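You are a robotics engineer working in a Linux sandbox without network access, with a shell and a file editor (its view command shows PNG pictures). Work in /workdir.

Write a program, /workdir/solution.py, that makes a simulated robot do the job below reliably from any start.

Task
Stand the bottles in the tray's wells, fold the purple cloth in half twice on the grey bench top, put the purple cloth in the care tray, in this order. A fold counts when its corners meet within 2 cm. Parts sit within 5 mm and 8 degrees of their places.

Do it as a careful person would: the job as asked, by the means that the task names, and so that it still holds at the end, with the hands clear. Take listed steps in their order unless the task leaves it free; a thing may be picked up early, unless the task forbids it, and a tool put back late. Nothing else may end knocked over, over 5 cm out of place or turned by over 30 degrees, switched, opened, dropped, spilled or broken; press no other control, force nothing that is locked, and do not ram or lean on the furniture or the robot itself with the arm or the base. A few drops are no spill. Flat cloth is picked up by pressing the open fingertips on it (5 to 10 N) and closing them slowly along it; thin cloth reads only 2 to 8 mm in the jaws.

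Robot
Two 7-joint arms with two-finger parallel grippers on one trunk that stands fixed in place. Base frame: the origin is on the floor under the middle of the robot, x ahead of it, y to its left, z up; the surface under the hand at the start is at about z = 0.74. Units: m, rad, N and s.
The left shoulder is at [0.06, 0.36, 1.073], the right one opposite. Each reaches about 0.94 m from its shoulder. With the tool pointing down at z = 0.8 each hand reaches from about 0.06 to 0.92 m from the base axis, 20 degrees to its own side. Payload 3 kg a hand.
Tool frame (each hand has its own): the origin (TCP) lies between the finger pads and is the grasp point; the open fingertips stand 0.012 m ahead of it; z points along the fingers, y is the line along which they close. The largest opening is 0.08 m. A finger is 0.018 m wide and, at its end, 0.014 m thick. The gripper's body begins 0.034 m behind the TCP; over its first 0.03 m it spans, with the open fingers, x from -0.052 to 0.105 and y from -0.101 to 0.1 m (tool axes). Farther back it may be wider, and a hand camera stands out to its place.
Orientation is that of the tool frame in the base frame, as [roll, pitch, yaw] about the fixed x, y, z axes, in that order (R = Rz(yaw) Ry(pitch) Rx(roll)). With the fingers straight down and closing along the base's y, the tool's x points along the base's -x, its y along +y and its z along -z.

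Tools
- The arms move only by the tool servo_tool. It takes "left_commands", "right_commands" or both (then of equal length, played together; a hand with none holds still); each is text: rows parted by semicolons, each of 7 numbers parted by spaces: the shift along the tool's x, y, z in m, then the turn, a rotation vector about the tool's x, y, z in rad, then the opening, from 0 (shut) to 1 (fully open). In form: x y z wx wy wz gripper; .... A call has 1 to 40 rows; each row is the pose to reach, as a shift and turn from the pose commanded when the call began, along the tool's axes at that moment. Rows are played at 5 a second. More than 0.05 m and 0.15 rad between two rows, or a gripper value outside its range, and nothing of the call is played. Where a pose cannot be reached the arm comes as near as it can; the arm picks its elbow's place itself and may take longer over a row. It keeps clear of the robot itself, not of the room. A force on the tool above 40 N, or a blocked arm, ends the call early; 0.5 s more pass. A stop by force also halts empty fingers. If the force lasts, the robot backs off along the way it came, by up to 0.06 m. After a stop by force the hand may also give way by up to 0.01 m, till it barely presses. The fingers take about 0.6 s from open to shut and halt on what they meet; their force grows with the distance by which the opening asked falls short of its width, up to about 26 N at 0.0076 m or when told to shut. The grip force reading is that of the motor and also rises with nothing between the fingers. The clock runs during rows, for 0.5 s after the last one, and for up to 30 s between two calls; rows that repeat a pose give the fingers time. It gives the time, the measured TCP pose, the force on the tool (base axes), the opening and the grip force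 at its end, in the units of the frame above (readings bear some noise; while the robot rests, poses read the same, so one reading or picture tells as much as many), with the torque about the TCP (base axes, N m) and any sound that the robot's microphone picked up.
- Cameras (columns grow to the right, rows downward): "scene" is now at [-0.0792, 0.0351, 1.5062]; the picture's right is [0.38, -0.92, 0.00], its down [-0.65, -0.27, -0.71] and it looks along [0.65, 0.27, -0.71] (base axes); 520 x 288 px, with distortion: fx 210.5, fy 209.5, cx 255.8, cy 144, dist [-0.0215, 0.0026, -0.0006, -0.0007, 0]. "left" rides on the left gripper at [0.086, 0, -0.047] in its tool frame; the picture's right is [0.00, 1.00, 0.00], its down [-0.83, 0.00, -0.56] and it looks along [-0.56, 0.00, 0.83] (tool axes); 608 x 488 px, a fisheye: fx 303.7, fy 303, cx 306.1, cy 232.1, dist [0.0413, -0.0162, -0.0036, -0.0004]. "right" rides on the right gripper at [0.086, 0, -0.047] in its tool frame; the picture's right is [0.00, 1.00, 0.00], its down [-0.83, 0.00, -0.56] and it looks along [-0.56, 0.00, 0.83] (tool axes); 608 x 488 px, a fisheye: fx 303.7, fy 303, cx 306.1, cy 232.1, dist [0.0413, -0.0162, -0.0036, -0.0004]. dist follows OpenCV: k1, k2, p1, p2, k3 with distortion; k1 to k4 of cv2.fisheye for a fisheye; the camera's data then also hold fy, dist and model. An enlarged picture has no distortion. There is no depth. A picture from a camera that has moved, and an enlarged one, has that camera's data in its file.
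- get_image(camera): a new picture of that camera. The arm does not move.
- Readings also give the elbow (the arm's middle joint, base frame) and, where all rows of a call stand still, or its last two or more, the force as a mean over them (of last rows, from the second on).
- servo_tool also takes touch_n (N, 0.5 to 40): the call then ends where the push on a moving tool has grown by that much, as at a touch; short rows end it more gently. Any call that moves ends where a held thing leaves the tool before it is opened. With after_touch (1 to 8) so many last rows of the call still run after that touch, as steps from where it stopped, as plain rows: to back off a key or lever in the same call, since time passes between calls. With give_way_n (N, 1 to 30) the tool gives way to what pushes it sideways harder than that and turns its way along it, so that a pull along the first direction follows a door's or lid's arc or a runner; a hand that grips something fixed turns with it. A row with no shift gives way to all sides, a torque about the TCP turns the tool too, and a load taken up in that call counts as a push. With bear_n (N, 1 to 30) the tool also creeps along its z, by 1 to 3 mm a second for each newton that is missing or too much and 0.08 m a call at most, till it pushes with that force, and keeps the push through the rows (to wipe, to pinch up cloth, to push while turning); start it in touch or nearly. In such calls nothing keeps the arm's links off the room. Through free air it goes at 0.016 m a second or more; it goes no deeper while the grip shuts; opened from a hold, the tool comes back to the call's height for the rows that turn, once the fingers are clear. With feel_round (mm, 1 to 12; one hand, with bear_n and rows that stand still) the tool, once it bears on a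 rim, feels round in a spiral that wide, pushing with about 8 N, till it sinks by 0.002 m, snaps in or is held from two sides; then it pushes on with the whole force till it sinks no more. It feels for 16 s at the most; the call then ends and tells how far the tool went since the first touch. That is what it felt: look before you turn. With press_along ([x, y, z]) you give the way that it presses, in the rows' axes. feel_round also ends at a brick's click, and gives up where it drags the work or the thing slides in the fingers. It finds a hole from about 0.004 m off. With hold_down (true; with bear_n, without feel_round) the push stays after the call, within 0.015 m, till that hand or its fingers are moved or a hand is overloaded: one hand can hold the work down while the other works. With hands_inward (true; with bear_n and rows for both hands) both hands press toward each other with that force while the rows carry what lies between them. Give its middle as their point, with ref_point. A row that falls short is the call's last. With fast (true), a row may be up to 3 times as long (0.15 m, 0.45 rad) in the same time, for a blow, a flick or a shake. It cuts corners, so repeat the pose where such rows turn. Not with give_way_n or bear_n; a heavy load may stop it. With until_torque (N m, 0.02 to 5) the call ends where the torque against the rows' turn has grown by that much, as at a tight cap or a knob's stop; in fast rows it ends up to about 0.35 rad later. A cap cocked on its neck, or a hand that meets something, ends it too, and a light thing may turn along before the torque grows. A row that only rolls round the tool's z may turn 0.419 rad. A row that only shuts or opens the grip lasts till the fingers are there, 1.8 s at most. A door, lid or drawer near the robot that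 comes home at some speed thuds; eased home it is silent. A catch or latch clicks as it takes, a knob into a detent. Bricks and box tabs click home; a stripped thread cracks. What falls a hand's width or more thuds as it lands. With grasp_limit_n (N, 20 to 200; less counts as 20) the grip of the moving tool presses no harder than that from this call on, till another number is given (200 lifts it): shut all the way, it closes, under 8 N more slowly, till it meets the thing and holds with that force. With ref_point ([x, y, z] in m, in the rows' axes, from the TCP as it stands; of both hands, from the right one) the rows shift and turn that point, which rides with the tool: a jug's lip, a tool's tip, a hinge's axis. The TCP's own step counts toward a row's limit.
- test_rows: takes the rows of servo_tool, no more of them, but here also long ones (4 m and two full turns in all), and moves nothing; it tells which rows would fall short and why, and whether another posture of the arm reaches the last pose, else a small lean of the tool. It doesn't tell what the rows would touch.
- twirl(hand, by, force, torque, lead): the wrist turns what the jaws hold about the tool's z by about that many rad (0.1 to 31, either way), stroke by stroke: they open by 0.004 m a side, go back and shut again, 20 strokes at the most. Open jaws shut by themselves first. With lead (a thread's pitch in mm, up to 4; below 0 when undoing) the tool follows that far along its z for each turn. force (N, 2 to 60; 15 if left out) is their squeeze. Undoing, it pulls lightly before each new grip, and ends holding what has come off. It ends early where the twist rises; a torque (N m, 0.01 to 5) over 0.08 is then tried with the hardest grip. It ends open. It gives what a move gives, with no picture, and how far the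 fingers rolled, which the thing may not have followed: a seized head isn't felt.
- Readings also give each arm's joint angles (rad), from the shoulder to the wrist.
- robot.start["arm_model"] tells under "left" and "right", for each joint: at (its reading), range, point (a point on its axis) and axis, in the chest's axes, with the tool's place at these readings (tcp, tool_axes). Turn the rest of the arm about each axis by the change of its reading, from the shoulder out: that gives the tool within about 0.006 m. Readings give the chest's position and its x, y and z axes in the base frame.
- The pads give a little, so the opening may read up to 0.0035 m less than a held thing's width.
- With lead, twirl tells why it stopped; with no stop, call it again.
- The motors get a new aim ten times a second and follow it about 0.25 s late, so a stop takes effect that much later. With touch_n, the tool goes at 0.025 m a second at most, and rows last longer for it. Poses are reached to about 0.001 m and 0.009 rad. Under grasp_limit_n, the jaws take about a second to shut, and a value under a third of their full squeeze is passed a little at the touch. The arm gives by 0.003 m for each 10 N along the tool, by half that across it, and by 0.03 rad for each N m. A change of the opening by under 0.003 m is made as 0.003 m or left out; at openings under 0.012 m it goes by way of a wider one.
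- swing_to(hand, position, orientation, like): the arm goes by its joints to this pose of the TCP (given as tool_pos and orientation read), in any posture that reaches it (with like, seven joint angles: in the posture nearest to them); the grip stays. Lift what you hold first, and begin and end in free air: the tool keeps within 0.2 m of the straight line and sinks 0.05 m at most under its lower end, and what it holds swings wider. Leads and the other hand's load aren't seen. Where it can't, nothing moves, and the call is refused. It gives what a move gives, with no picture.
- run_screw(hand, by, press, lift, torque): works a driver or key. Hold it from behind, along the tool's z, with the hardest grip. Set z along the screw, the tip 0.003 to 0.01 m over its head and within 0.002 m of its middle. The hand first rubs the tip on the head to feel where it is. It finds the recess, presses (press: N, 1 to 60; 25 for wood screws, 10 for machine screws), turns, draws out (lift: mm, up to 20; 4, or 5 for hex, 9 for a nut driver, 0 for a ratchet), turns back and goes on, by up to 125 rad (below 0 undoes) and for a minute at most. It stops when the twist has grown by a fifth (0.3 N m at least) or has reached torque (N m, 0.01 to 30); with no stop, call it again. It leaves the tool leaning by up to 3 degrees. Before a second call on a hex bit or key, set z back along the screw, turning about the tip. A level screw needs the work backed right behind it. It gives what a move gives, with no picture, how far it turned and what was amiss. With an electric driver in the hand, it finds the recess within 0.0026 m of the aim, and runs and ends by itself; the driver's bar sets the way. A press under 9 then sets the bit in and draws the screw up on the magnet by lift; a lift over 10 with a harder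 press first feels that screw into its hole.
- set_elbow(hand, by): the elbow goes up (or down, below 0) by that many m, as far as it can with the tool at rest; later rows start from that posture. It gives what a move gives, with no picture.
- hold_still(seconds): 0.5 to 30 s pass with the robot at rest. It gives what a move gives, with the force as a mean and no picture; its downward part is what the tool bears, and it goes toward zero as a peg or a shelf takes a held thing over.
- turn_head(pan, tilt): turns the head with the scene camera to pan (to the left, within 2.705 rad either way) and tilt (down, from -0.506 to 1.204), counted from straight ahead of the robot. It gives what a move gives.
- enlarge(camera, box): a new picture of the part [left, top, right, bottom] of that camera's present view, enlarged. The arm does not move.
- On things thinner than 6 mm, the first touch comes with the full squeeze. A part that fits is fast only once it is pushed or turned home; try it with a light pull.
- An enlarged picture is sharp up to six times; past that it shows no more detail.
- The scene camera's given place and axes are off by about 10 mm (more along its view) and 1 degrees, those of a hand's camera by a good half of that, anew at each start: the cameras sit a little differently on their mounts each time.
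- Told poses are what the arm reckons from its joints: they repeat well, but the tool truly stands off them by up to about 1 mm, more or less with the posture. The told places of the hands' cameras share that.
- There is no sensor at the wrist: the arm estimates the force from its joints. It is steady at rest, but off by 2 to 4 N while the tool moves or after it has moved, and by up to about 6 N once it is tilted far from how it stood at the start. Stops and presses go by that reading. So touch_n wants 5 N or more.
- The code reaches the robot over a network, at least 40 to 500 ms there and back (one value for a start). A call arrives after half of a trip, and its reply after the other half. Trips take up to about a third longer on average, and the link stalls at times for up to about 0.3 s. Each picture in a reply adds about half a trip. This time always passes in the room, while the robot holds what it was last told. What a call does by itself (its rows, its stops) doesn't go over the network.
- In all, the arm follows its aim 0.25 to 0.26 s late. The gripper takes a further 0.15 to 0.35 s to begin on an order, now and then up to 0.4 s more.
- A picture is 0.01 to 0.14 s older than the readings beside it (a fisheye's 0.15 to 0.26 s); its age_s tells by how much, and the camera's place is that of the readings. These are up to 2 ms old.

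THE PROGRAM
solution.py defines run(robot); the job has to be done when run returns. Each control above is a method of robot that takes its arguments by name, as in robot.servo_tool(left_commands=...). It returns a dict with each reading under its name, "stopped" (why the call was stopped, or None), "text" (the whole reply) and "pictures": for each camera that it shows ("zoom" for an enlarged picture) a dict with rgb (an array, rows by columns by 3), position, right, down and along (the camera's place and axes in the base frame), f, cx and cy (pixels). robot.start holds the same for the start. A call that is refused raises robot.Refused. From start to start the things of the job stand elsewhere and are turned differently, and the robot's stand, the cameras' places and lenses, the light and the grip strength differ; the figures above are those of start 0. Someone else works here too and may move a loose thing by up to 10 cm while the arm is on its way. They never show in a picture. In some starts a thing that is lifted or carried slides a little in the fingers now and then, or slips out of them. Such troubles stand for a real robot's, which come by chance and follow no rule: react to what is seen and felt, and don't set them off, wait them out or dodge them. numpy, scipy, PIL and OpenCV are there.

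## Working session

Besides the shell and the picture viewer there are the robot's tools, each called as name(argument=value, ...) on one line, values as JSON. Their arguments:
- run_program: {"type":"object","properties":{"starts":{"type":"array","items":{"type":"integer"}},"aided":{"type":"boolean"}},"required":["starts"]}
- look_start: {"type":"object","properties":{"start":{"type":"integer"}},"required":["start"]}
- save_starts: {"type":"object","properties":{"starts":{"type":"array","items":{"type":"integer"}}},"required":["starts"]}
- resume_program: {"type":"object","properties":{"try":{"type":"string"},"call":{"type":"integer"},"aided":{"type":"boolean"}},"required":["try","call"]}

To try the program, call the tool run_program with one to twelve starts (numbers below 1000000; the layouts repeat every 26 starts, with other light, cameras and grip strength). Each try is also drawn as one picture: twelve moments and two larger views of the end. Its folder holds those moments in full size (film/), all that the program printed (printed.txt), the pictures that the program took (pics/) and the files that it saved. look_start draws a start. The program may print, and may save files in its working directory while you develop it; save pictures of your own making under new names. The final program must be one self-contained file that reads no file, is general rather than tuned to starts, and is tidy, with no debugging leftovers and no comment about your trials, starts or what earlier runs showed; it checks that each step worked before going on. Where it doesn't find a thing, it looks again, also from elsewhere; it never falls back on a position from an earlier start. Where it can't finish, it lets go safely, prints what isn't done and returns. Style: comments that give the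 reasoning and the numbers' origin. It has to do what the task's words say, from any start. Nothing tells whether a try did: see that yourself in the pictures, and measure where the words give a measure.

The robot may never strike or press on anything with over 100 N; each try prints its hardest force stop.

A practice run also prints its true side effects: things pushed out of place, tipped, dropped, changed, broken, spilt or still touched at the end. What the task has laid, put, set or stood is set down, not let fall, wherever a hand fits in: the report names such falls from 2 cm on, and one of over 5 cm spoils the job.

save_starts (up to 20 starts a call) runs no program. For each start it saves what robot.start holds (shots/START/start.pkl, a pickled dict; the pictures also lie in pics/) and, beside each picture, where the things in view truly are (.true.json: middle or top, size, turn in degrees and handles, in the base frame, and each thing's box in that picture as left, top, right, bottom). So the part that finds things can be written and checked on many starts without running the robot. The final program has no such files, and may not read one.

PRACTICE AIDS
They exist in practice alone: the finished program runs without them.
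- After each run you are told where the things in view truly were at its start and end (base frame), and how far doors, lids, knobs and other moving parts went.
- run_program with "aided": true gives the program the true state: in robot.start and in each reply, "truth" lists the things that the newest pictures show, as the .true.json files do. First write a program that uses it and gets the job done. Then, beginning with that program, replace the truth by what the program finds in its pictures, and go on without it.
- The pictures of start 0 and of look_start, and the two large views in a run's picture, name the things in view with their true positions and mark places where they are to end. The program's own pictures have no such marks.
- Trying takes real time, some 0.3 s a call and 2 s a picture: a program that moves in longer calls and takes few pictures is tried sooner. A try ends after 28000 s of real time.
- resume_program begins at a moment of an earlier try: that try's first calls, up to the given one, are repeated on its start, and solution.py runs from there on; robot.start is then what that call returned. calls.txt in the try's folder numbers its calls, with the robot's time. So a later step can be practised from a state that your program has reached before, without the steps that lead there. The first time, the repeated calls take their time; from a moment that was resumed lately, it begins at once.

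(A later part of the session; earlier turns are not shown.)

```bash
cd /workdir && cat dev/t21.py dev/t23.py; cat src/p9_main.py
```

```text
exec(open("/workdir/dev/t15.py").read().split("\nif __name__")[0])
def pics(run): return sorted(glob.glob(run+'/pics/*.png'),key=lambda f:int(os.path.basename(f).split('_')[0]))
if __name__=='__main__':
  src2=open('/workdir/src/p1_things.py').read().replace('return best[1] if best[0] > 0.4 else None','return best'); exec(src2)
  for run in sorted(glob.glob('/workdir/runs/062*')):
    F=pics(run); L=[f for f in F if f.endswith('left.png')]; grey=loadpic(L[1],'left').grey
    print(run[-8:],[(os.path.basename(f)[:3],round(float(spot_tray([loadpic(f,'left',grey=grey)])[0]),2)) for f in [L[3]]+L[-4:]])
exec(open("/workdir/dev/t21.py").read().split("\nif __name__")[0])
H={k:[] for k in ('top','over','floor','rest')}
for run in sorted(glob.glob('/workdir/runs/06[12]*')):
    s=int(run.split('start')[1]); T=truth_of(s%26); t=T['care tray']; tray=np.r_[t['centre'][:2],np.radians(t['yaw'])]
    F=[f for f in pics(run) if '/000_' not in f and 'zoom' not in f and 'scene' not in f][:5]; grey={}
    for i,f in enumerate(F):
        h='left' if 'left' in f else 'right'; p=loadpic(f,h,grey=grey.get(h)); grey[h]=p.grey
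        P=at_height(WORKSPACE.xy,0.76); px=p.project(P); seen=p.sees(P); b=past_tray(tray,WORKSPACE.xy)
        V=np.stack([p.read(n,px) for n in ('red','blue','light')],-1)
        H['top' if i==4 else 'over'].append(V[seen&(b<-0.015)][::5]); H['floor'].append(V[seen&(P[...,0]<0.28)&(np.abs(P[...,1])<0.4)][::3]); H['rest'].append(V[seen&(b>0.03)&(P[...,0]>0.47)&(P[...,1]>0.3)][::20])
im=np.zeros((500,500,3),np.float32)
for k,c in (('top',(0,0,1)),('over',(0,1,0)),('floor',(1,0,0)),('rest',(.5,.5,.5))):
    A=np.concatenate(H[k]); print(k,len(A)); print(np.percentile(np.c_[A,A[:,0]+0.4*A[:,1]],[1,5,25,50,75,95,99],axis=0).T.round(2))
    h=np.histogram2d(A[:,1],A[:,0],bins=100,range=[[-0.7,0.3],[-0.3,0.7]])[0]; h=np.sqrt(h/np.percentile(h[h>0],97)).clip(0,1)
    im+=cv2.resize(h,(500,500),interpolation=0)[...,None]*c
im[350]=im[:,150]=1
cv2.imwrite('/workdir/tmp/m.png',(255*im.clip(0,1)).astype(np.uint8))


# ------------------------------------------------------------------------------ the job

def let_go_safely(bench):
    """After a setback: set down what a hand still holds, and lift both hands clear."""
    rig = bench.rig
    shut = [hand for hand in HANDS if rig.opening[hand] == 0]
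    for hand in shut:
        if rig.width(hand) > 0.015:     # no wad of this cloth is so thick
            rig.touch_down(hand, LOW_Z)
            let_go_of_bottle(rig, hand)
    if any(holds_cloth(rig, hand) and rig.opening[hand] == 0 for hand in shut):
        # It may hang in front of the bench, so it is drawn back on before it is let go.
        middle = np.mean([rig.aim[hand][:2] for hand in shut], axis=0)
        back = np.array([bench.edge + 0.26, bench.lane]) - middle
        rig.move_hands({hand: [raised(shifted(rig.aim[hand], 0.6 * back), max(rig.aim[hand][2], 0.82)),
                               np.r_[rig.aim[hand][:2] + back, LOW_Z + 0.02, rig.aim[hand][3:5], 0]]
                        for hand in shut}, speed=0.16)
    rig.grip({hand: CAP_OPENING for hand in HANDS})
    # Hands that are close together also part, or the arms might block each other.
    apart = 0.05 * (length(rig.aim["left"][:2] - rig.aim["right"][:2]) < 0.2)
    for hand in HANDS:
        with suppress(Setback):
            rig.move(hand, shifted(raised(rig.aim[hand], max(rig.aim[hand][2], 1.0)), [0, SIDE[hand] * apart]))
    # An arm may have wound itself into a posture with no way on, so both start afresh.
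    for hand in HANDS:
        with suppress(rig.robot.Refused):
            rig.swing(hand, PARK[hand], ELBOW_UP)


def persist(bench, move, goes):
    """Repeat a move till it reports its step done, or fails time after time. Returns whether done."""
    failures = 0
    for _ in range(goes):
        try:
            if move():
                return True
            failures = 0
        except (Setback, bench.rig.robot.Refused) as setback:
            print("Setback:", setback)
            with suppress(Setback, bench.rig.robot.Refused):
                let_go_safely(bench)
            failures += 1
            if failures == 8:
                break
    return False


def run(robot):
    bench = Bench(Rig(robot))
    steps = [("finding the tray and the bench's edge", bench.survey, 3),
             ("standing the bottles in the wells", Bottles(bench).advance, 40),
             ("folding the cloth twice and putting it in the tray", Cloth(bench).advance, 60)]
    while steps and persist(bench, *steps[0][1:]):
        steps.pop(0)
    with suppress(Setback, robot.Refused):
        bench.rig.park(*HANDS)
    print("Not done: " + "; ".join(name for name, _, _ in steps) if steps else "Done.")
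```

```bash
cd /workdir && cat src/p3_bottles.py src/p4_outline.py
```

```text
# ------------------------------------------------------------------------------ the bottle step

FINGER_ROOM = 0.012         # what the open jaws leave on either side of a bottle
CAP_OPENING = 2 * (Bottle.CAP_RADIUS + FINGER_ROOM)
FOOT_CLEARANCE = 0.015      # a carried bottle just passes over leads and their plugs
STANDOFF = 0.07             # from this far back the camera sees a whole bottle


def poses_round(hand, point, lean, obstacles, strain=0.0):
    """The poses at a point with this lean that are in reach and clear, the best first."""
    ahead = bearing(point - SHOULDER[hand])
    choices = []
    for turn in SIDE[hand] * np.arange(-3.2, 1.5, 0.2):
        pose = pose_at(point, point[2], ahead + turn, lean)
        near = (pose, backed_off(pose, STANDOFF), raised(pose, 0.96))
        if all(reach_left(hand, p, strain) > 0 for p in near):
            gap = min(hand_clearance(p, CAP_OPENING, obstacles)
                      for p in (pose, backed_off(pose, STANDOFF / 2)))
            if gap > 0.002:
                choices.append((min(gap, 0.015) - 0.002 * abs(wrap(pose[3])), pose))
    return ranked(choices)


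def plan_carry(bench, hand, bottle, start, goal):
    """Poses to take a bottle by its cap and to set its foot on a goal, as upright as reach allows.

    A bottle is round, so the hand may turn on the way; only its lean has to stay.
    """
    obstacles = bench.obstacles(but=bottle)
    start, goal = start + bottle.grip_height * UP, goal + bottle.grip_height * UP
    for strain, lean in product((0.0, 0.008, 0.015), (0.0, 0.25, 0.45, -0.45, 0.65, -0.65, 0.9, -0.9)):
        takes = poses_round(hand, start, lean, obstacles, strain)
        puts = takes and poses_round(hand, goal, lean, obstacles)
        if puts:
            return takes[0], puts[0]
    return None


def relay_place(bench, bottle):
    """A clear spot for a bottle, which both hands reach without folding their arms tight."""
    room = ndimage.distance_transform_edt(bench.bare & ~bench.cloth) * WORKSPACE.cell
    room = np.minimum(room, 0.06)
    away = {other: length(WORKSPACE.xy - foot[:2]) for other, (foot, _) in bench.bottles.items()}
    room = np.min([room] + [away[other] - 0.04 for other in BOTTLES if other != bottle], axis=0)
    near, far = np.sort([length(WORKSPACE.xy - SHOULDER[hand][:2]) for hand in HANDS], axis=0)
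    score = room - np.maximum(far - 0.74, 0) - 0.5 * np.maximum(0.55 - near, 0) - 0.02 * away[bottle]
    return WORKSPACE.place(np.unravel_index(score.argmax(), score.shape))


def carrying_route(bench, hand, bottle, start, goal):
    """Poses that carry a bottle round what is in its way, as low as may be.

    Should it slip out of the fingers, it then drops a finger's width and stays upright.
    """
    obstacles = bench.obstacles(but=bottle)
    way = (goal - start)[:2]
    u = np.linspace(0, 1, 200)[:, None]
    choices = []
    for share, bulge in product((0.15, 0.5, 0.85), np.arange(-0.9, 0.91, 0.1)):
        curve = start + u * (goal - start)
        curve[:, :2] += 2 * u * (1 - u) * ((share - 0.5) * way + bulge * across(way))
        # Evenly spaced at one row each: 0.11 m or 0.5 rad a second.
        rows = np.r_[0, np.cumsum(length(np.diff(curve, axis=0) * [45, 45, 0, 10, 0, 0]))]
        poses = curve[np.searchsorted(rows, np.linspace(0, rows[-1], int(rows[-1]) + 3)[:-1])]
        poses = np.vstack([poses, goal])
        near = length(poses[:, None, :2] - obstacles[:, :2]) < bottle.radius + 0.022
        tops = np.where(near, obstacles[:, 2], BENCH_Z).max(1)
        feet = (tops - 0.02 * np.abs(np.subtract.outer(*2 * [np.arange(len(tops))]))).max(1)
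        poses[:, 2] = feet + FOOT_CLEARANCE + bottle.grip_height
        cost = ((feet - BENCH_Z + 0.01)**2 + 0.0003 * (1 - WORKSPACE.read(bench.bare, poses[:, :2]))).sum()
        over_bench = poses[:, 0].min() > min(bench.edge + 0.05, start[0] - 0.003, goal[0] - 0.003)
        in_reach = min(reach_left(hand, pose) for pose in poses) > min(reach_left(hand, start), 0)
        choices.append((cost + (not over_bench) + (not in_reach) * (1 + abs(bulge)), poses))
    poses = min(choices, key=lambda choice: choice[0])[1]
    for pose in poses:
        # The hand has to pass the other bottles, too.
        while hand_clearance(pose, 2 * Bottle.CAP_RADIUS, obstacles) < 0.006:
            pose[2] += 0.005
    poses[:, 2] = ndimage.maximum_filter1d(poses[:, 2], 2, origin=-1)
    return poses


def holds_bottle(rig, hand, radius=Bottle.CAP_RADIUS):
    """Whether the jaws are shut on a round thing of this radius. Their pads give by 1.5 mm."""
    return abs(rig.width(hand) - 2 * radius + 0.0015) < 0.004


def let_go_of_bottle(rig, hand):
    rig.grip({hand: min(rig.width(hand) + 2 * FINGER_ROOM, FULL_OPENING)})
    rig.move(hand, backed_off(rig.aim[hand], STANDOFF), speed=0.15)


def grip_bottle(rig, hand, bottle, pose, radius=Bottle.CAP_RADIUS):
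    rig.move(hand, pose, speed=0.15)
    rig.grip({hand: 0.0})
    if not holds_bottle(rig, hand, radius):
        let_go_of_bottle(rig, hand)
        raise Setback(f"the fingers missed the {bottle.name}")


def take_bottle(rig, hand, bottle, pose):
    """Come close, look again in case the bottle was moved meanwhile, and grip its cap."""
    rig.opening[hand] = CAP_OPENING
    rig.travel(hand, backed_off(pose, STANDOFF))
    floor, half = pose[2] - bottle.grip_height, bottle.height / 2
    for _ in range(3):
        picture = rig.look_closely(hand, cube(at_height(pose, floor + half), [0.035, 0.035, half + 0.01]))
        xy, share = fit_bottle(picture, bottle, pose[:2], floor)
        if share < 0.35:
            raise Setback(f"the {bottle.name} is not where it was seen")
        miss, pose = length(xy - pose[:2]), np.r_[xy, pose[2:]]
        if miss < 0.004:
            break
        rig.move(hand, backed_off(pose, STANDOFF))
    grip_bottle(rig, hand, bottle, pose)


def held_bottle(rig, hand, bottle):
    """The held bottle's foot, by a close look. It may have slid down and swung in the fingers."""
    grip = rig.pose(hand)[:3]
    picture = rig.look_closely(hand, cube(grip - (bottle.grip_height - 0.04) * UP, [0.03, 0.03, 0.04]))
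    guesses = [(grip - bottle.grip_height * UP, UP)]
    guesses += [(grip - (bottle.grip_height + 0.01) * axis, axis)
                for axis in unit(at_height(0.13 * heading(np.arange(6) * np.pi / 3), 1))]
    foot, _, share = best_fit([picture], bottle, guesses, held=True)
    # True fits have a share of 0.8 to 1; one that takes the wrong rim for the label's, 0.6 or so.
    return foot if share > 0.7 else guesses[0][0]


def carry_bottle(bench, hand, bottle, put):
    rig = bench.rig
    rig.move(hand, *carrying_route(bench, hand, bottle, rig.aim[hand], put))
    if not holds_bottle(rig, hand):
        raise Setback(f"the {bottle.name} slipped out of the fingers")


def set_on_bench(bench, hand, bottle, put):
    carry_bottle(bench, hand, bottle, put)
    bench.rig.touch_down(hand, put[2] - 0.003)
    let_go_of_bottle(bench.rig, hand)


def set_in_well(bench, bottle, put):
    """Line the held bottle up with its well by sight, and lower it. Returns whether it went in."""
    rig = bench.rig
    carry_bottle(bench, "left", bottle, put)
    # Seen by the same camera from the same place, well and bottle share their errors.
    tray, share = fit_tray(bench.tray, rig.look_closely("left", tray_box(bench.tray)))
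    middle = on_tray(tray if share > 0.4 else bench.tray, bottle.well)
    for nudge in ([0, 0], *(1.2 * WELL_PLAY * heading(np.arange(5) * 0.8 * np.pi))):
        foot = held_bottle(rig, "left", bottle)
        over = shifted(rig.pose("left"), middle + nudge - foot[:2])
        rig.move("left", over, speed=0.15)
        rig.settle("left", over)
        seated = over[2] - (foot[2] - TRAY_FLOOR_Z)
        rig.touch_down("left", seated - 0.004)
        if not holds_bottle(rig, "left"):
            raise Setback(f"the {bottle.name} slipped out of the fingers")
        # The well is 25 mm deep, so a bottle that has met the rim is that much too high.
        if rig.pose("left")[2] < seated + 0.012:
            let_go_of_bottle(rig, "left")
            bench.seated.add(bottle)
            return True
        rig.move("left", over, speed=0.15)
    return False


def righting_route(take, put):
    """Lift a fallen bottle over the tray's rim, swing it round to its new place, and tip it up."""
    high = max(take[2] + 0.06, put[2] + 0.015)
    return [raised(take, high), pose_at(put, high, put[3], take[4]), raised(put, high),
            shifted(put, [0, 0, 0.012])]


def way_out(put):
    """Back off a bottle that was stood up sideways, rise, and point the fingers down again."""
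    back = backed_off(put, STANDOFF)
    return [back, raised(back, CRUISE_Z), pose_at(put, 1.0, put[3])]


def plan_righting(bench, bottle, foot, axis):
    """A hand, its poses and its hold's radius, to stand a fallen bottle on a clear spot by its cap.

    Where the cap can't be got at, the bottle is taken by its body and only laid there. Gives
    None if there is no room for that either.
    """
    rig, place = bench.rig, relay_place(bench, bottle)
    # A hand that leans so far may meet the bench top itself. Brushing the cloth does no harm.
    obstacles = np.vstack([bench.obstacles(but=bottle, heap=0.02),
                           at_height(WORKSPACE.xy[::4, ::4].reshape(-1, 2), BENCH_Z)])
    fallen = np.arccos(axis[2])
    for along, radius, leans, turn, z in (
            (bottle.grip_height, bottle.CAP_RADIUS, (0.25, 0.0, 0.55), fallen, bottle.grip_height),
            *((share * bottle.shoulder, bottle.radius, (0.0, -0.3, 0.3), 0.0, bottle.radius + 0.004)
              for share in (0.5, 0.85, 0.15))):
        hold = foot + along * axis
        hold[2] = max(hold[2], ground(bench.tray, hold[:2]) + FINGERTIP + 0.005)
        choices = []
        # The camera is beyond the cap's end or over the foot; the fingers lean toward the foot.
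        for hand, beyond, lean, turns in product(HANDS, (1, -1), leans, (-1, 0, 1)):
            lean = min(lean, fallen)
            take = pose_at(hold, hold[2], bearing(-beyond * axis) + 2 * np.pi * turns, beyond * lean)
            reach = min(reach_left(hand, pose, 0.008) for pose in (take, backed_off(take, STANDOFF)))
            if reach > 0 and hand_clearance(take, 2 * (radius + FINGER_ROOM), obstacles) > 0:
                for put in poses_round(hand, at_height(place, BENCH_Z + z), beyond * (lean - turn),
                                       obstacles)[::2]:
                    # The wrist has most to spare with the fingers pointing away from the shoulder.
                    outward = tool_axes(put)[:2, 2] @ unit(place - SHOULDER[hand][:2])
                    choices.append((3 * lean + beyond + outward - abs(put[3] - take[3]) / 3,
                                    (hand, take, put)))
        for hand, take, put in ranked(choices)[:20]:
            if rig.can_follow(hand, [*rig.way_to(hand, backed_off(take, STANDOFF)), take,
                                     *righting_route(take, put), *way_out(put)]):
                return hand, take, put, radius
    return None


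def roll_clear(bench, bottle, foot, axis):
    """Roll a fallen bottle under the shut fingertips, away from what hems it in."""
    rig, obstacles = bench.rig, bench.obstacles(but=bottle, heap=0.02)
    crest = foot + bottle.LABEL_FROM * axis + (bottle.radius + FINGERTIP) * UP
    way = max(np.outer([1, -1], np.cross(UP, axis)),
              key=lambda way: length(crest + 0.03 * way - obstacles).min())
    for hand in HANDS:
        for pose in poses_round(hand, crest - 0.005 * way + 0.005 * UP, 0.0, obstacles, 0.008)[:1]:
            rig.opening[hand] = 0.0
            rig.travel(hand, pose)
            slide(rig, {hand: shifted(pose, 0.035 * way)})
            return
    raise Setback(f"no hand can get at the fallen {bottle.name}")


def right_bottle(bench, bottle, foot, axis):
    """Stand a fallen bottle up again on the bench."""
    rig = bench.rig
    rig.park(*HANDS)
    plan = plan_righting(bench, bottle, foot, axis)
    if plan is None:
        roll_clear(bench, bottle, foot, axis)
        return
    hand, take, put, radius = plan
    rig.opening[hand] = 2 * (radius + FINGER_ROOM)
    rig.travel(hand, backed_off(take, STANDOFF))
    grip_bottle(rig, hand, bottle, take, radius)
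    rig.move(hand, *righting_route(take, put), speed=0.15)
    rig.touch_down(hand, put[2] - 0.005)
    let_go_of_bottle(rig, hand)
    rig.move(hand, *way_out(put)[1:])


def move_bottle(bench, bottle, foot):
    """Take a standing bottle into its well, or else to where the left hand reaches it easily."""
    rig = bench.rig
    plan = plan_carry(bench, "left", bottle, foot, well_floor(bench.tray, bottle))
    if plan is not None and abs(plan[0][4]) < 0.3 and reach_left("left", plan[0]) > 0:
        rig.park("right")
        take_bottle(rig, "left", bottle, plan[0])
        taken = rig.aim["left"]
        if not set_in_well(bench, bottle, plan[1]):
            set_on_bench(bench, "left", bottle, taken)
            bench.find_tray()
            raise Setback(f"the {bottle.name} would not go into its well")
        return
    relay = at_height(relay_place(bench, bottle), BENCH_Z)
    plans = {hand: plan_carry(bench, hand, bottle, foot, relay) for hand in HANDS}
    able = [hand for hand in HANDS if plans[hand] is not None]
    if not able:
        raise Setback(f"no hand can get at the {bottle.name}")
    hand = min(able, key=lambda hand: abs(plans[hand][0][4]) - reach_left(hand, plans[hand][0]))
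    rig.park(OTHER[hand])
    take_bottle(rig, hand, bottle, plans[hand][0])
    set_on_bench(bench, hand, bottle, plans[hand][1])


class Bottles:
    """The bottle step. Every move starts from a fresh look over the bench."""

    def __init__(self, bench):
        self.bench = bench
        self.goes = dict.fromkeys(BOTTLES, 0)

    def advance(self):
        """Look, and take the next bottle a stage on. Returns True once all stand in their wells."""
        bench = self.bench
        bench.find_bottles()
        left_over = [bottle for bottle in BOTTLES if bottle not in bench.seated]
        if not left_over:
            return True
        # One that has fallen or given trouble waits: the others may be in the hand's way.
        bottle = min(left_over, key=lambda bottle: self.goes[bottle] // 2 - bench.bottles[bottle][1][2])
        foot, axis = bench.bottles[bottle]
        self.goes[bottle] += 1
        if axis[2] < 0.5 or past_tray(bench.tray, foot[:2]) < 0.02 or self.goes[bottle] > 2:
            foot, axis = bench.inspect_bottle(bottle)
        if axis[2] < 0.985:
            right_bottle(bench, bottle, foot, axis)
        elif length(foot - well_floor(bench.tray, bottle)) < 0.008:
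            bench.seated.add(bottle)
        else:
            move_bottle(bench, bottle, foot)
        return False


# ------------------------------------------------------------------------------ the cloth's outline

CLOTH_SIDE = 0.29           # measured from corner to corner on the cloth lying flat

# A point of the outline, and how likely it is one of the cloth's own four corners.
Tip = namedtuple("Tip", "index xy trust")


def enclosed(polygon):
    """A polygon's area; below zero if it runs clockwise."""
    return (across(polygon) * np.roll(polygon, -1, 0)).sum() / 2


def cloth_mask(picture, grid, z):
    """The cells of a level grid that show cloth, and those that the picture shows at all."""
    points = at_height(grid.xy, z)
    seen = picture.sees(points)
    return ndimage.binary_opening(seen & (purple(picture, picture.project(points)) > 0.5)), seen


class Outline:
    """The cloth seen from above: points 1 mm apart, anticlockwise round it."""

    def __init__(self, picture, middle, z):
        grid = Grid(middle - 0.30, middle + 0.30, 0.001)
        mask, seen = cloth_mask(picture, grid, z)
        mask = ndimage.binary_fill_holes(largest_patch(mask))
        self.area = mask.sum() * grid.cell**2
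        if self.area < 0.05 * CLOTH_SIDE**2:
            raise Setback("the cloth is not where it was seen")
        self.grid, self.picture = grid, picture
        self.depth = ndimage.distance_transform_edt(mask) * grid.cell
        self.whole = not (ndimage.binary_dilation(mask, iterations=3) & ~seen).any()
        self.middle = grid.xy[mask].mean(0)
        contour = max(cv2.findContours(mask.astype(np.uint8), cv2.RETR_EXTERNAL,
                                       cv2.CHAIN_APPROX_NONE)[0], key=len)[:, 0, ::-1]
        points = ndimage.gaussian_filter1d(grid.place(contour), 1.5, axis=0, mode="wrap")
        if enclosed(points) < 0:
            points = points[::-1]
        steps = np.cumsum(length(points - np.roll(points, 1, 0)))
        even = np.arange(0, steps[-1], 0.001)
        self.points = np.stack([np.interp(even, steps, axis, period=steps[-1])
                                for axis in points.T], 1)

    def deepest(self, xy, within):
        """The place near xy that lies farthest inside the outline."""
        depth = np.where(length(self.grid.xy - xy) <= within, self.depth, -1)
        return self.grid.place(np.unravel_index(depth.argmax(), depth.shape))

    def angles(self, first, last):
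        """At each point, the inner angle between the stretches so many mm before and after it."""
        before, after = (np.roll(self.points, sign * last, 0) - np.roll(self.points, sign * first, 0)
                         for sign in (1, -1))
        return (bearing(before) - bearing(after)) % (2 * np.pi)

    def tips(self):
        """The outline's points. A true corner is square both near its tip and farther off."""
        bend = self.angles(0, 16)
        sharpest = (bend == ndimage.minimum_filter1d(bend, 41, mode="wrap")) & (bend < 2.7)
        # Blur rounds off the last 5 mm of a corner.
        misfit = ((self.angles(5, 18) - 1.6) / 0.28)**2 + ((self.angles(5, 38) - 1.57) / 0.30)**2
        return [Tip(i, self.points[i], 0.1 + 0.7 * np.exp(-misfit[i] / 2))
                for i in np.flatnonzero(sharpest)]

    def is_hem(self, first, second):
        """Whether the outline runs from one corner to the next as a whole, straight hem."""
        count = (second.index - first.index) % len(self.points)
        chord = second.xy - first.xy
        aside = (np.roll(self.points, -first.index, 0)[:count] - first.xy) @ across(unit(chord))
        return (min(first.trust, second.trust) > 0.25 and abs(length(chord) - CLOTH_SIDE + 0.008) < 0.019
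                and np.abs(aside).max(initial=0) < 0.02)

    def near_hem(self):
        """The left and right corner of a whole hem that faces the robot, or None."""
        for left, right in permutations(self.tips(), 2):
            if abs(turn_of(left.xy, right.xy)) < 0.5 and self.is_hem(left, right):
                return np.array([left.xy, right.xy])
        return None

    def near_corners(self):
        """The left and right end of a side that faces the robot squarely.

        They are taken from the sides that meet there, as the very corners may droop.
        """
        x, y = self.points[self.points[:, 0] < self.points[:, 0].min() + 0.03].T
        return np.array([[np.median(x[np.argsort(np.abs(y - end + inward))[:30]]), end]
                         for end, inward in ((y.max(), 0.03), (y.min(), -0.03))])

    def quad(self):
        """The four points of the outline that span the most area, anticlockwise."""
        hull = cv2.convexHull(self.points.astype(np.float32))[:, 0].astype(float)
        best = (0.0, None)
        for a in hull:
            # With a and c as a diagonal, the other two lie farthest from it on either side.
            aside = across(hull - a) @ (hull - a).T
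            c = np.ptp(aside, axis=1).argmax()
            if np.ptp(aside[c]) > best[0]:
                best = (np.ptp(aside[c]), [a, hull[aside[c].argmin()], hull[c], hull[aside[c].argmax()]])
        return np.array(best[1])

    def corners_from(self, direction):
        """The quad's corners, anticlockwise from the one that lies most in this direction."""
        quad = self.quad()
        return np.roll(quad, -(unit(quad - quad.mean(0)) @ heading(direction)).argmax(), 0)

    def is_folded(self, times, leeway):
        """Whether this is the outline of the cloth halved once or twice, with its corners together.

        Rolled creases and blur add 6 mm to a neat fold's outline. Layers that are out of line
        add about half as much as their corners are apart, and a second fold adds to the first.
        An outline that is too small has a pleat or a rolled hem in it.
        """
        short, long = sorted(cv2.minAreaRect(self.points.astype(np.float32))[1])
        extra = np.array([short - CLOTH_SIDE / 2, long - CLOTH_SIDE / times]) - 0.006
        return (-0.005 - leeway < extra.min() and extra.max() < 0.022 and self.area > 0.86 * short * long
                and extra[times - 1] < 0.0025 + 0.003 * times + leeway)


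def turn_of(left, right):
    """How far the line between two places is turned from lying straight across the robot's front."""
    return wrap(bearing(left - right) - np.pi / 2)
```

```bash
cd /workdir && cat src/p5_handling.py src/p6_folding.py
```

```text
# ------------------------------------------------------------------------------ handling cloth

NARROWEST, WIDEST = 0.118, 0.25     # spans: the hands all but touch; a whole hem between them
LOW_Z = BENCH_Z + 0.024             # the tips pass 1 cm over cloth that lies on the bench
HANG_Z = 1.10                       # a cloth held near a corner hangs clear of the bench
OVERHANG = 0.015                    # this much cloth stands out level past the edge; 0.025 droops
EDGE_TILT = 0.6                     # tilted so far, the lower finger gets under the overhang
ANY_YAW = np.arange(-4, 4, 0.4)
PINCH_OPENING = 0.028               # so narrow a pinch takes the top layer only


def stance(xy, z, span, turn=0.0, tilt=0.0):
    """Both hands side by side about a middle. With a tilt, the fingers point away from the robot."""
    return np.array([xy[0], xy[1], z, span, turn, tilt])


def hand_poses(stance):
    """The hands' poses in a stance: cameras outward, jaws closing across the line between them."""
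    z, span, turn, tilt = stance[2:]
    # Close together, or one behind the other, the wrists have to lean apart to clear each other.
    lean = np.clip(0.2 + 0.1 * abs(turn) - 2.0 * (span - 0.12), 0.0, 0.3)
    out = span / 2 * across(heading(turn))
    return {hand: np.array([*(stance[:2] + SIDE[hand] * out), z, turn - SIDE[hand] * np.pi / 2,
                            lean, SIDE[hand] * tilt]) for hand in HANDS}


def stance_on(left, right, z, tilt=0.0):
    return stance((left + right) / 2, z, length(left - right), turn_of(left, right), tilt)


def present_stance(rig):
    left, right = (rig.aim[hand] for hand in HANDS)
    return stance_on(left[:2], right[:2], (left[2] + right[2]) / 2, left[5])


def through(*stances):
    return {hand: [hand_poses(s)[hand] for s in stances] for hand in HANDS}


def take_stance(rig, goal):
    """Bring both hands into a stance: turn them while they are well apart, then close in."""
    apart = raised(goal, CRUISE_Z + 0.03) + [0, 0, 0, 0.12, 0, 0]
    routes = through(apart, raised(goal, max(goal[2], 0.86)), goal)
    rig.move_hands({hand: [raised(rig.aim[hand], max(rig.aim[hand][2], CRUISE_Z))] + routes[hand]
                    for hand in HANDS})


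def holds_cloth(rig, hand):
    """Empty jaws shut to 0.0002 or less; one layer keeps them 0.0009 apart."""
    return rig.width(hand) > 0.0006


def press(rig, *hands):
    """Lower the fingertips, hand by hand, till they bear on the cloth under them."""
    for hand in hands:
        pose = rig.aim[hand]
        rig.play({hand: [(raised(pose, z), rig.opening[hand])
                         for z in np.arange(pose[2], BENCH_Z + 0.0104, -0.0015)]}, touch_n=5)


def pinch(rig, *hands):
    """Press the open fingertips on the cloth and close them slowly along it."""
    empty = hands
    for opening in (PINCH_OPENING, 0.04):
        rig.grip({hand: opening for hand in empty})
        press(rig, *empty)
        rig.play({hand: [(rig.aim[hand], share * opening)
                         for share in np.r_[1, np.linspace(1, 0, 8), 0]] for hand in empty}, bear_n=7)
        rig.grip({hand: 0.0 for hand in empty})
        empty = [hand for hand in hands if not holds_cloth(rig, hand)]
        if not empty:
            return
        rig.move_hands({hand: [raised(rig.aim[hand], LOW_Z)] for hand in empty})
    if len(empty) == len(hands):
        raise Setback("the fingers got no cloth")


def slide(rig, goals):
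    """Press on the cloth and slide it over the bench, which is smoother than the pads."""
    press(rig, *goals)
    tracks = rig.legs({hand: [raised(goal, rig.aim[hand][2])] for hand, goal in goals.items()},
                      speed=0.09, turn=0.11)
    rig.play({hand: [(rig.aim[hand], rig.opening[hand])] + track + track[-1:]
              for hand, track in tracks.items()}, bear_n=4)
    rig.move_hands({hand: [shifted(rig.aim[hand], 0.047 * UP)] for hand in goals}, speed=0.12)


def let_go_of_cloth(rig, *hands):
    rig.grip({hand: 0.04 for hand in hands})
    rig.move_hands({hand: [shifted(rig.aim[hand], [0, 0, 0.08])] for hand in hands}, speed=0.12)


def room_for(poses, opening, obstacles):
    """The least that any of these (hand, pose) has to spare, in reach or in clearance."""
    return min(min(reach_left(hand, pose) - 0.01, hand_clearance(pose, opening, obstacles))
               for hand, pose in poses)


def roomiest_hand(bench, at, to, turn, yaws, opening):
    """A hand with room to go from one place to another, turning on its way, and its two poses."""
    obstacles = bench.obstacles(heap=None)

    def poses(yaw):
        return [pose_at(at + u * (to - at), BENCH_Z + 0.014, yaw + u * turn) for u in (0, 0.5, 1)]

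    def merit(choice):
        hand, yaw = choice
        room = room_for([(hand, pose) for pose in poses(yaw)], opening, obstacles)
        # The left hand is the one that is over the cloth already.
        return min(room, 0.015) - 0.001 * abs(yaw + turn / 2) - 0.002 * (hand == "right"), room

    hand, yaw = max(product(HANDS, yaws), key=merit)
    return (hand, *poses(yaw)[::2]) if merit((hand, yaw))[1] > 0 else None


def shove(bench, at, to, turn, closing=None):
    """Slide and turn the cloth with one wide-open hand, its jaws along a given bearing or any."""
    rig = bench.rig
    yaws = ANY_YAW if closing is None else closing + np.pi * np.arange(-2.5, 3)
    plan = roomiest_hand(bench, at, to, turn, yaws, FULL_OPENING)
    if plan is None:
        raise Setback("there is no room for a hand on the cloth")
    hand, start, goal = plan
    rig.park(OTHER[hand])
    rig.opening[hand] = FULL_OPENING
    rig.travel(hand, raised(start, LOW_Z + 0.004))
    slide(rig, {hand: goal})


def fetch(bench, outline):
    """Lift the cloth out of the tray, or out of a tight spot, and lay it on the clear strip."""
    rig, lane = bench.rig, np.array([bench.edge + 0.16, bench.lane])
    places = [outline.deepest(outline.middle + by * unit(lane - outline.middle), 0.02)
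              for by in (0.0, 0.03, 0.06, 0.09)]
    plan = next(filter(None, (roomiest_hand(bench, at, at, 0.0, ANY_YAW, 0.04) for at in places)), None)
    if plan is None:
        raise Setback("no hand can get at the cloth")
    hand, start, _ = plan
    rig.park(OTHER[hand])
    rig.opening[hand] = PINCH_OPENING
    rig.travel(hand, raised(start, LOW_Z + 0.012))
    pinch(rig, hand)
    rig.move(hand, within_reach(hand, raised(start, HANG_Z)), pose_at(lane - [0.04, 0], HANG_Z),
             pose_at(lane - [0.04, 0], 0.96), pose_at(lane + [0.08, 0], LOW_Z + 0.02), speed=0.16)
    let_go_of_cloth(rig, hand)


def take_overhang(bench, ready):
    """Take cloth that overhangs the bench's edge by its two faces, which leaves it unmarked.

    From these poses over the cloth the hands tilt. The lower finger goes down in front of the
    cloth, in under it and up to the edge; it stays there while the upper one shuts on it.
    """
    rig = bench.rig
    poses = {hand: np.r_[pose[:5], SIDE[hand] * EDGE_TILT] for hand, pose in ready.items()}
    closing = np.array([np.cos(EDGE_TILT), 0, np.sin(EDGE_TILT)])

    def lower_tip_at(pose, ahead, up, opening=FULL_OPENING):
        tips = [bench.edge + ahead, pose[1], BENCH_Z + up] + opening / 2 * closing
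        return np.r_[tips - FINGERTIP * tool_axes(pose)[:, 2], pose[3:]]

    def along(*places):
        return {hand: [lower_tip_at(pose, *place) for place in places] for hand, pose in poses.items()}

    def withdraw():
        rig.move_hands({hand: [shifted(rig.aim[hand], [0.01, 0, 0.05]), pose]
                        for hand, pose in ready.items()}, speed=0.12)

    for hand, pose in ready.items():
        rig.swing(hand, pose_at([0.45, pose[1] + 0.12 * SIDE[hand]], 0.98, pose[3]), ELBOW_OUT)
    rig.opening.update({hand: FULL_OPENING for hand in poses})
    rig.move_hands({hand: [pose] for hand, pose in ready.items()})
    try:
        rig.move_hands(along((-0.034, 0.02)), speed=0.16)
        rig.move_hands(along((-0.034, -0.028), (-0.003, -0.028), (-0.002, 0.004)), speed=0.06)
    except Setback:
        withdraw()
        raise
    # The jaws lag behind their order by about a row more than the arm does.
    openings = np.r_[np.linspace(FULL_OPENING, 0, 11), 0, 0]
    stopped = rig.play({hand: [(lower_tip_at(pose, -0.002, 0.004, before), opening)
                               for before, opening in zip(openings, openings[1:])]
                        for hand, pose in poses.items()})
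    rig.grip({hand: 0.0 for hand in poses})
    if stopped or not all(holds_cloth(rig, hand) for hand in poses):
        rig.grip({hand: 0.015 for hand in poses})
        rig.move_hands(along((-0.03, 0.005, 0.015)), speed=0.1)
        withdraw()
        raise Setback("the fingers missed the overhanging cloth")
    rig.move_hands({hand: [shifted(rig.aim[hand], [0, 0, 0.02])] for hand in poses}, speed=0.1)


def stretch(rig):
    """Part the hands till the cloth between them is taut. Returns a span just short of that."""
    goal = present_stance(rig)
    goal[3] = WIDEST
    rig.play(rig.legs(through(goal), speed=0.05), touch_n=5)
    return max(present_stance(rig)[3] - 0.006, NARROWEST)


def draw(bench, span):
    """Hang the held cloth in front of the bench and draw it on over the edge, like a tablecloth.

    The edge strokes out its folds, and the corners that hung lowest come to lie nearest.
    """
    def ahead(by, z):
        return stance([bench.edge + by, bench.lane], z, span)

    bench.rig.move_hands(through(ahead(-0.04, HANG_Z - 0.02)))
    bench.rig.move_hands(through(ahead(-0.04, 0.93), ahead(0.10, 0.80), ahead(0.30, LOW_Z + 0.004)),
                         speed=0.16)


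# ------------------------------------------------------------------------------ spreading

PINCH_INSET = 0.042         # a pinch on a hem leaves a lasting kink; 3 cm inside both hems, none


def pinch_choices(bench, outline):
    """Stances for pinching two of the outline's tips, likeliest to open the cloth first.

    Held by two neighbouring corners it hangs flat. Held anywhere else it still comes out
    wider, with corners showing for the next go.
    """
    tips = [tip for tip in outline.tips() if tip.xy[0] > bench.edge - 0.01]
    inside = {tip.index: outline.deepest(tip.xy, PINCH_INSET) for tip in tips}
    choices = []
    for left, right in permutations(tips, 2):
        choice = stance_on(inside[left.index], inside[right.index], LOW_Z + 0.004)
        if abs(choice[4]) <= np.pi / 2:
            apart = length(left.xy - right.xy)
            neighbours = (1.5 if outline.is_hem(left, right) or outline.is_hem(right, left) else
                          0.2 if apart > CLOTH_SIDE + 0.02 else 1.0)
            merit = ((left.trust * right.trust * neighbours + 0.2 * min(apart, CLOTH_SIDE))
                     * (0.02 + ramp(choice[3], NARROWEST - 0.04, NARROWEST - 0.01)))
            choice[3] = max(choice[3], NARROWEST)
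            choices.append((merit, choice))
    return ranked(choices)


def plan_spreading(bench, outline, shoved):
    """The move that best opens the cloth out, or first brings it within both hands' reach."""
    obstacles = bench.obstacles(heap=None)
    choices = pinch_choices(bench, outline)
    able = [room_for(hand_poses(raised(choice, BENCH_Z + 0.014)).items(), PINCH_OPENING, obstacles)
            > 0.004 and min(pose[0] for pose in hand_poses(choice).values()) > bench.edge + 0.025
            for choice in choices]
    overhangs = outline.points[:, 0].min() < bench.edge + 0.002
    if any(able) and (shoved or able[0] and not overhangs):
        return spread, choices[able.index(True)]
    at = outline.deepest(outline.middle, 0.05)
    to, turn = ((at + [0.08, 0], 0.0) if overhangs else
                (np.array([bench.edge + 0.19, bench.lane]), -choices[0][4] if choices else 0.0))
    if shoved and not overhangs or roomiest_hand(bench, at, to, turn, ANY_YAW, FULL_OPENING) is None:
        return fetch, outline
    return shove, at, to, turn


def spread(bench, choice):
    """Pinch the cloth in two places, hang it out between the hands and draw it onto the bench."""
    rig = bench.rig
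    rig.opening.update({hand: PINCH_OPENING for hand in HANDS})
    take_stance(rig, choice)
    pinch(rig, *HANDS)
    hanging = stance([bench.edge + 0.12, bench.lane], HANG_Z, min(choice[3], WIDEST - 0.02))
    lifted = raised(choice, 0.95)
    rig.move_hands(through(*(lifted + u * (hanging - lifted) for u in np.linspace(0, 1, 4))))
    rig.raise_elbows(*HANDS)
    draw(bench, stretch(rig))
    let_go_of_cloth(rig, *HANDS)


# ------------------------------------------------------------------------------ folding

APEX_Z = BENCH_Z + 0.143    # half of the cloth hangs from the hands; a crease does not roll later
GRIP_INSET = 0.021          # from a corner along its hem, so that the whole pad is on cloth


def lies_ready(corners, x, lane, slack=0.005):
    return np.abs(corners[:, 0] - x).max() < slack and abs(corners[:, 1].mean() - lane) < 0.02


def pull_hem_to_edge(bench, hem):
    """Pull the flat cloth by its near corners till they overhang. Pushed, it would pleat."""
    inward = -across(unit(hem[0] - hem[1]))
    start = stance_on(*(hem + 0.045 * inward), LOW_Z)
    start[3] -= 0.05
    bench.rig.opening.update({hand: 0.0 for hand in HANDS})
    take_stance(bench.rig, start)
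    slide(bench.rig, hand_poses(stance([bench.edge - OVERHANG + 0.045, bench.lane], LOW_Z, start[3])))


def take_corners(bench, corners):
    """Take two overhanging corners. Returns how far the cloth reaches into each hand's jaws."""
    spare = np.clip(np.ptp(corners[:, 1]) - NARROWEST, 0, 2 * GRIP_INSET)
    inset = min(0.7 * spare, GRIP_INSET)        # on a narrow end, the left one gets the more
    span = max(np.ptp(corners[:, 1]) - spare, NARROWEST)
    ready = stance([bench.edge + 0.08, corners[0, 1] - inset - span / 2], 0.85, span)
    take_overhang(bench, hand_poses(ready))
    return bench.edge + 0.002 - corners[:, 0]


def see_corner(rig, hand, expected, direction):
    """The lying cloth's corner on a hand's side: its farthest point in a diagonal direction.

    Low down the fingers may hide it; then it is taken to be where it was last seen.
    """
    grid = Grid(expected - 0.05, expected + 0.05, 0.001)
    picture = rig.look_closely(hand, cube(at_height(expected, BENCH_Z), [0.055, 0.055, 0.005]))
    mask, seen = cloth_mask(picture, grid, BENCH_Z + 0.002)
    places = grid.xy[mask]
    if len(places) > 200:
        corner = places[np.argsort(places @ direction)[-6:]].mean(0)
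        if np.abs(corner - expected).max() < 0.045 and grid.read(seen, corner + 0.004 * direction):
            return corner
    return expected


def lay_over(bench, targets, flaps, insets):
    """Carry the held corners over the cloth and lay them on the two opposite ones.

    Each hand's camera sees its target on the way, just before the end and once more before
    letting go, since the lower layer creeps as the fold rolls over it. Returns how far apart
    the targets were.
    """
    rig = bench.rig
    start = present_stance(rig)
    way = np.sign(targets[0, 0] - start[0])

    def landing():
        places = targets - np.c_[way * flaps, insets * [1, -1]]
        goal = stance_on(*places, LOW_Z)
        goal[3] = start[3]
        return goal

    def look():
        if not all(holds_cloth(rig, hand) for hand in HANDS):
            raise Setback("the cloth slipped out of the fingers")
        return np.array([see_corner(rig, hand, target, np.array([way, SIDE[hand]]))
                         for hand, target in zip(HANDS, targets)])

    def part_way(share, z):
        return raised(start + share * (landing() - start), z)

    apex, rising = APEX_Z, [part_way(0.22, 0.83)]
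    for _ in range(3):
        rig.move_hands(through(*rising, part_way(0.5, apex)), speed=0.12)
        targets = look()
        rig.move_hands(through(part_way(0.75, 0.83), part_way(0.94, 0.785)), speed=0.1)
        targets = look()
        rig.move_hands(through(landing()), speed=0.05)
        before, targets = targets, look()
        creep = way * (targets - before)[:, 0]
        if creep.max() < 0.005:
            break
        # The upper layer was too short and dragged the lower: peel it back and lift more of it.
        apex, rising = apex + 0.7 * creep.max(), [part_way(0.8, 0.83)]
    let_go_of_cloth(rig, *HANDS)
    return length(before[0] - before[1])


def fold_sheet(bench, hem):
    """Hang the cloth by this hem, draw it flat, and fold it back toward the robot.

    Returns by how much the lower hem was short: a corner tucked in there is hidden afterwards.
    """
    rig = bench.rig
    flaps = take_corners(bench, hem)
    rig.move_hands(through(stance([bench.edge + 0.10, bench.lane], HANG_Z - 0.03, present_stance(rig)[3])))
    draw(bench, stretch(rig))
    near = present_stance(rig)[0] - CLOTH_SIDE + flaps
    targets = np.c_[near, bench.lane + CLOTH_SIDE / 2 * np.array([1, -1])]
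    # Let go low, the flap that stood in the jaws falls on ahead: its length and 6 mm more.
    return CLOTH_SIDE - lay_over(bench, targets, flaps + 0.006, np.full(2, GRIP_INSET))


def fold_strip(bench, corners):
    """Fold the strip's overhanging end onto its far end. Corners run from the near left one."""
    flaps = take_corners(bench, corners[:2])
    held = np.array([bench.rig.aim[hand][1] for hand in HANDS])
    # This end is laid 3 mm too far: going into the tray, the upper layers slip back by 6.
    lay_over(bench, corners[:1:-1], flaps + 0.001, np.abs(corners[:2, 1] - held))


# ------------------------------------------------------------------------------ stowing

CORNER_OVERHANG = 0.022     # a corner is narrow, so it may stand out farther than a hem


def plan_stowing(bench, flap):
    """Poses that trail the hanging quarter into the compartment along one of its diagonals.

    It is best laid the same face up and with the fingers tilted as they took it: bent any
    other way, the clamped layers shift on each other. The hand leads away from the bottles.
    """
    middle, obstacles = on_tray(bench.tray, COMPARTMENT), bench.obstacles(heap=None)
    half = 0.108                # of the quarter's diagonal
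    choices = []
    for diagonal, face, turns, (tilt, height), lean in product(
            ([1, -1], [-1, -1]), (1, -1), (-1, 0), ((0.45, 0.044), (0.3, 0.032), (0.0, 0.03)),
            (0.0, 0.25, -0.25)):
        way = unit(on_tray(bench.tray, diagonal) - bench.tray[:2])
        yaw = bearing(way) % (2 * np.pi) + face * np.pi / 2 + turns * 2 * np.pi
        end = half - flap - 0.4 * height
        # The lowest corner touches down with the hand under way, so that it can't tuck under.
        poses = [np.r_[at_height(middle + along * way, TRAY_FLOOR_Z + up), yaw, lean, face * share * tilt]
                 for along, up, share in ((-half - 0.005, 2 * half + 0.005, 0.0),
                                          (end - 0.02, height + 0.016, 1.0), (end, height, 1.0))]
        reach = min(reach_left("left", pose) for pose in (raised(poses[0], 1.07), *poses))
        gap = min(hand_clearance(pose, 0.03, obstacles) for pose in poses)
        liking = face + tilt - 2 * abs(lean) - 0.05 * abs(yaw)
        choices.append((min(reach - 0.005, gap - 0.002, 0) + 0.001 * liking, poses))
    return ranked(choices)[0]


def stow(bench, corner):
    """Carry the folded cloth by its four corners, so that they can't part, into the tray."""
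    rig = bench.rig
    route = plan_stowing(bench, bench.edge + 0.002 - corner[0])
    ready = pose_at([bench.edge + 0.08, corner[1]], 0.85, -np.pi / 2)
    take_overhang(bench, {"left": ready})
    rig.move("left", raised(ready, 0.97), speed=0.12)
    # At this height the hanging cloth passes over the bottles.
    rig.move("left", raised(rig.aim["left"], 1.07), raised(route[0], 1.07), speed=0.16)
    if not holds_cloth(rig, "left"):
        raise Setback("the cloth slipped out of the fingers")
    rig.move("left", *route, speed=0.09)
    let_go_of_cloth(rig, "left")


# ------------------------------------------------------------------------------ the cloth step

class Cloth:
    """How far the cloth has got. Every move starts from a fresh look at it."""

    def __init__(self, bench):
        self.bench = bench
        self.place = None
        self.folds = 0
        self.loose = 0.0            # once folded: the bearing from its middle to its corners
        self.tucked = 0.0           # once folded: how much of the lower hem was missing
        self.last = None            # the move that was last begun
        self.leeway = 0.0           # a doubtful fold is done over, but less readily each time

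    def view(self):
        """The whole outline from straight above, after a wider search if it has been moved."""
        rig, z = self.bench.rig, ground(self.bench.tray, self.place) + 0.003
        for distance in (0.36 if self.folds else 0.44, 0.48, 0.52):
            pose = within_reach("left", pose_to_view(at_height(self.place, z), distance, 0.0, -0.26))
            rig.move_hands({hand: [raised(rig.aim[hand], max(rig.aim[hand][2], CRUISE_Z)), goal]
                            for hand, goal in zip(HANDS, (pose, PARK["right"]))})
            rig.unwind(*HANDS)
            rig.raise_elbows(*HANDS)
            picture = rig.look_closely("left", cube(at_height(self.place, z), [0.24, 0.24, 0]))
            try:
                outline = Outline(picture, self.place, z)
            except Setback:
                self.place = self.bench.find_cloth()
                continue
            self.place = (outline.points.min(0) + outline.points.max(0)) / 2
            if outline.whole:
                return outline
        raise Setback("the cloth can't be seen whole")

    def advance(self):
        """Look, and make the next move. Returns True once the cloth lies folded in the tray."""
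        bench = self.bench
        if self.place is None:
            self.place = bench.find_cloth()
            bench.choose_lane()
        outline = self.view()
        if self.folds and (self.tucked > 0.012 + 3 * self.leeway
                           or not outline.is_folded(self.folds, self.leeway)):
            self.folds, self.leeway = 0, min(self.leeway + 0.001, 0.003)
        beyond = past_compartment(bench.tray, outline.points)
        if self.folds == 2 and beyond.max() < 0.003:
            return True
        if np.mean(beyond < 0) > 0.15:
            self.folds = 0
            self.make(fetch, outline)
        else:
            (self.open_out, self.halve_strip, self.put_away)[self.folds](outline)
        return False

    def make(self, move, *how):
        """Make a move that leaves the cloth on the clear strip."""
        self.last, self.place = move, np.array([self.bench.edge + 0.15, self.bench.lane])
        return move(self.bench, *how)

    def open_out(self, outline):
        bench = self.bench
        hem, ends = outline.near_hem(), outline.near_corners()
        if (self.last is pull_hem_to_edge and lies_ready(ends, bench.edge - OVERHANG, bench.lane, 0.01)
                and np.ptp(ends[:, 1]) > CLOTH_SIDE - 0.03):
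            self.tucked = self.make(fold_sheet, ends)
            self.folds, self.loose = 1, np.pi
        elif (hem is not None and hem[:, 0].min() > bench.edge + 0.002 and not outline.is_folded(1, 0.02)
              and self.last not in (fold_sheet, fold_strip)):
            self.make(pull_hem_to_edge, hem)
        else:
            self.make(*plan_spreading(bench, outline, self.last is shove))

    def halve_strip(self, outline):
        """Turn the strip till its loose side is on the left and one end overhangs; fold it."""
        bench = self.bench
        corners = outline.corners_from(self.loose + 1.1)
        along = unit(corners[2:].mean(0) - corners[:2].mean(0))
        if along[0] > 0.98:
            corners[:2] = outline.near_corners()
        x, y = bench.edge - OVERHANG, bench.lane
        if lies_ready(corners[:2], x, y):
            self.make(fold_strip, corners)
            self.folds, self.loose = 2, np.pi / 4
            return
        turn = -turn_of(*corners[:2]) if along[0] > 0.98 else -bearing(along)
        # Swung round too near the edge, its corners would sweep over it and droop.
        inside, beyond = (CLOTH_SIDE / 2, 0.03) if abs(turn) > 0.3 else (0.09, 0.0)
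        self.make(shove, corners[:2].mean(0) + inside * along, np.array([x + inside + beyond, y]),
                  turn, bearing(along))
        self.loose = np.pi / 2

    def put_away(self, outline):
        """Turn the quarter till its four corners overhang, pointing at the robot; stow it."""
        bench = self.bench
        corners = outline.corners_from(self.loose)
        along = unit(corners[2] - corners[0])
        x, y = bench.edge - CORNER_OVERHANG, bench.lane
        if lies_ready(corners[:1], x, y) and abs(bearing(along)) < 0.1:
            bench.find_tray()
            self.folds = 0          # if it drops on the way, it is folded afresh
            self.make(stow, corners[0])
            self.folds, self.place = 2, on_tray(bench.tray, COMPARTMENT)
            bench.find_tray()       # in case it was moved meanwhile
            return
        beyond = 0.02 if abs(bearing(along)) > 0.3 else 0.0
        self.make(shove, corners[0] + 0.095 * along, np.array([x + 0.095 + beyond, y]),
                  -bearing(along), bearing(across(along)))
        self.loose = np.pi
```

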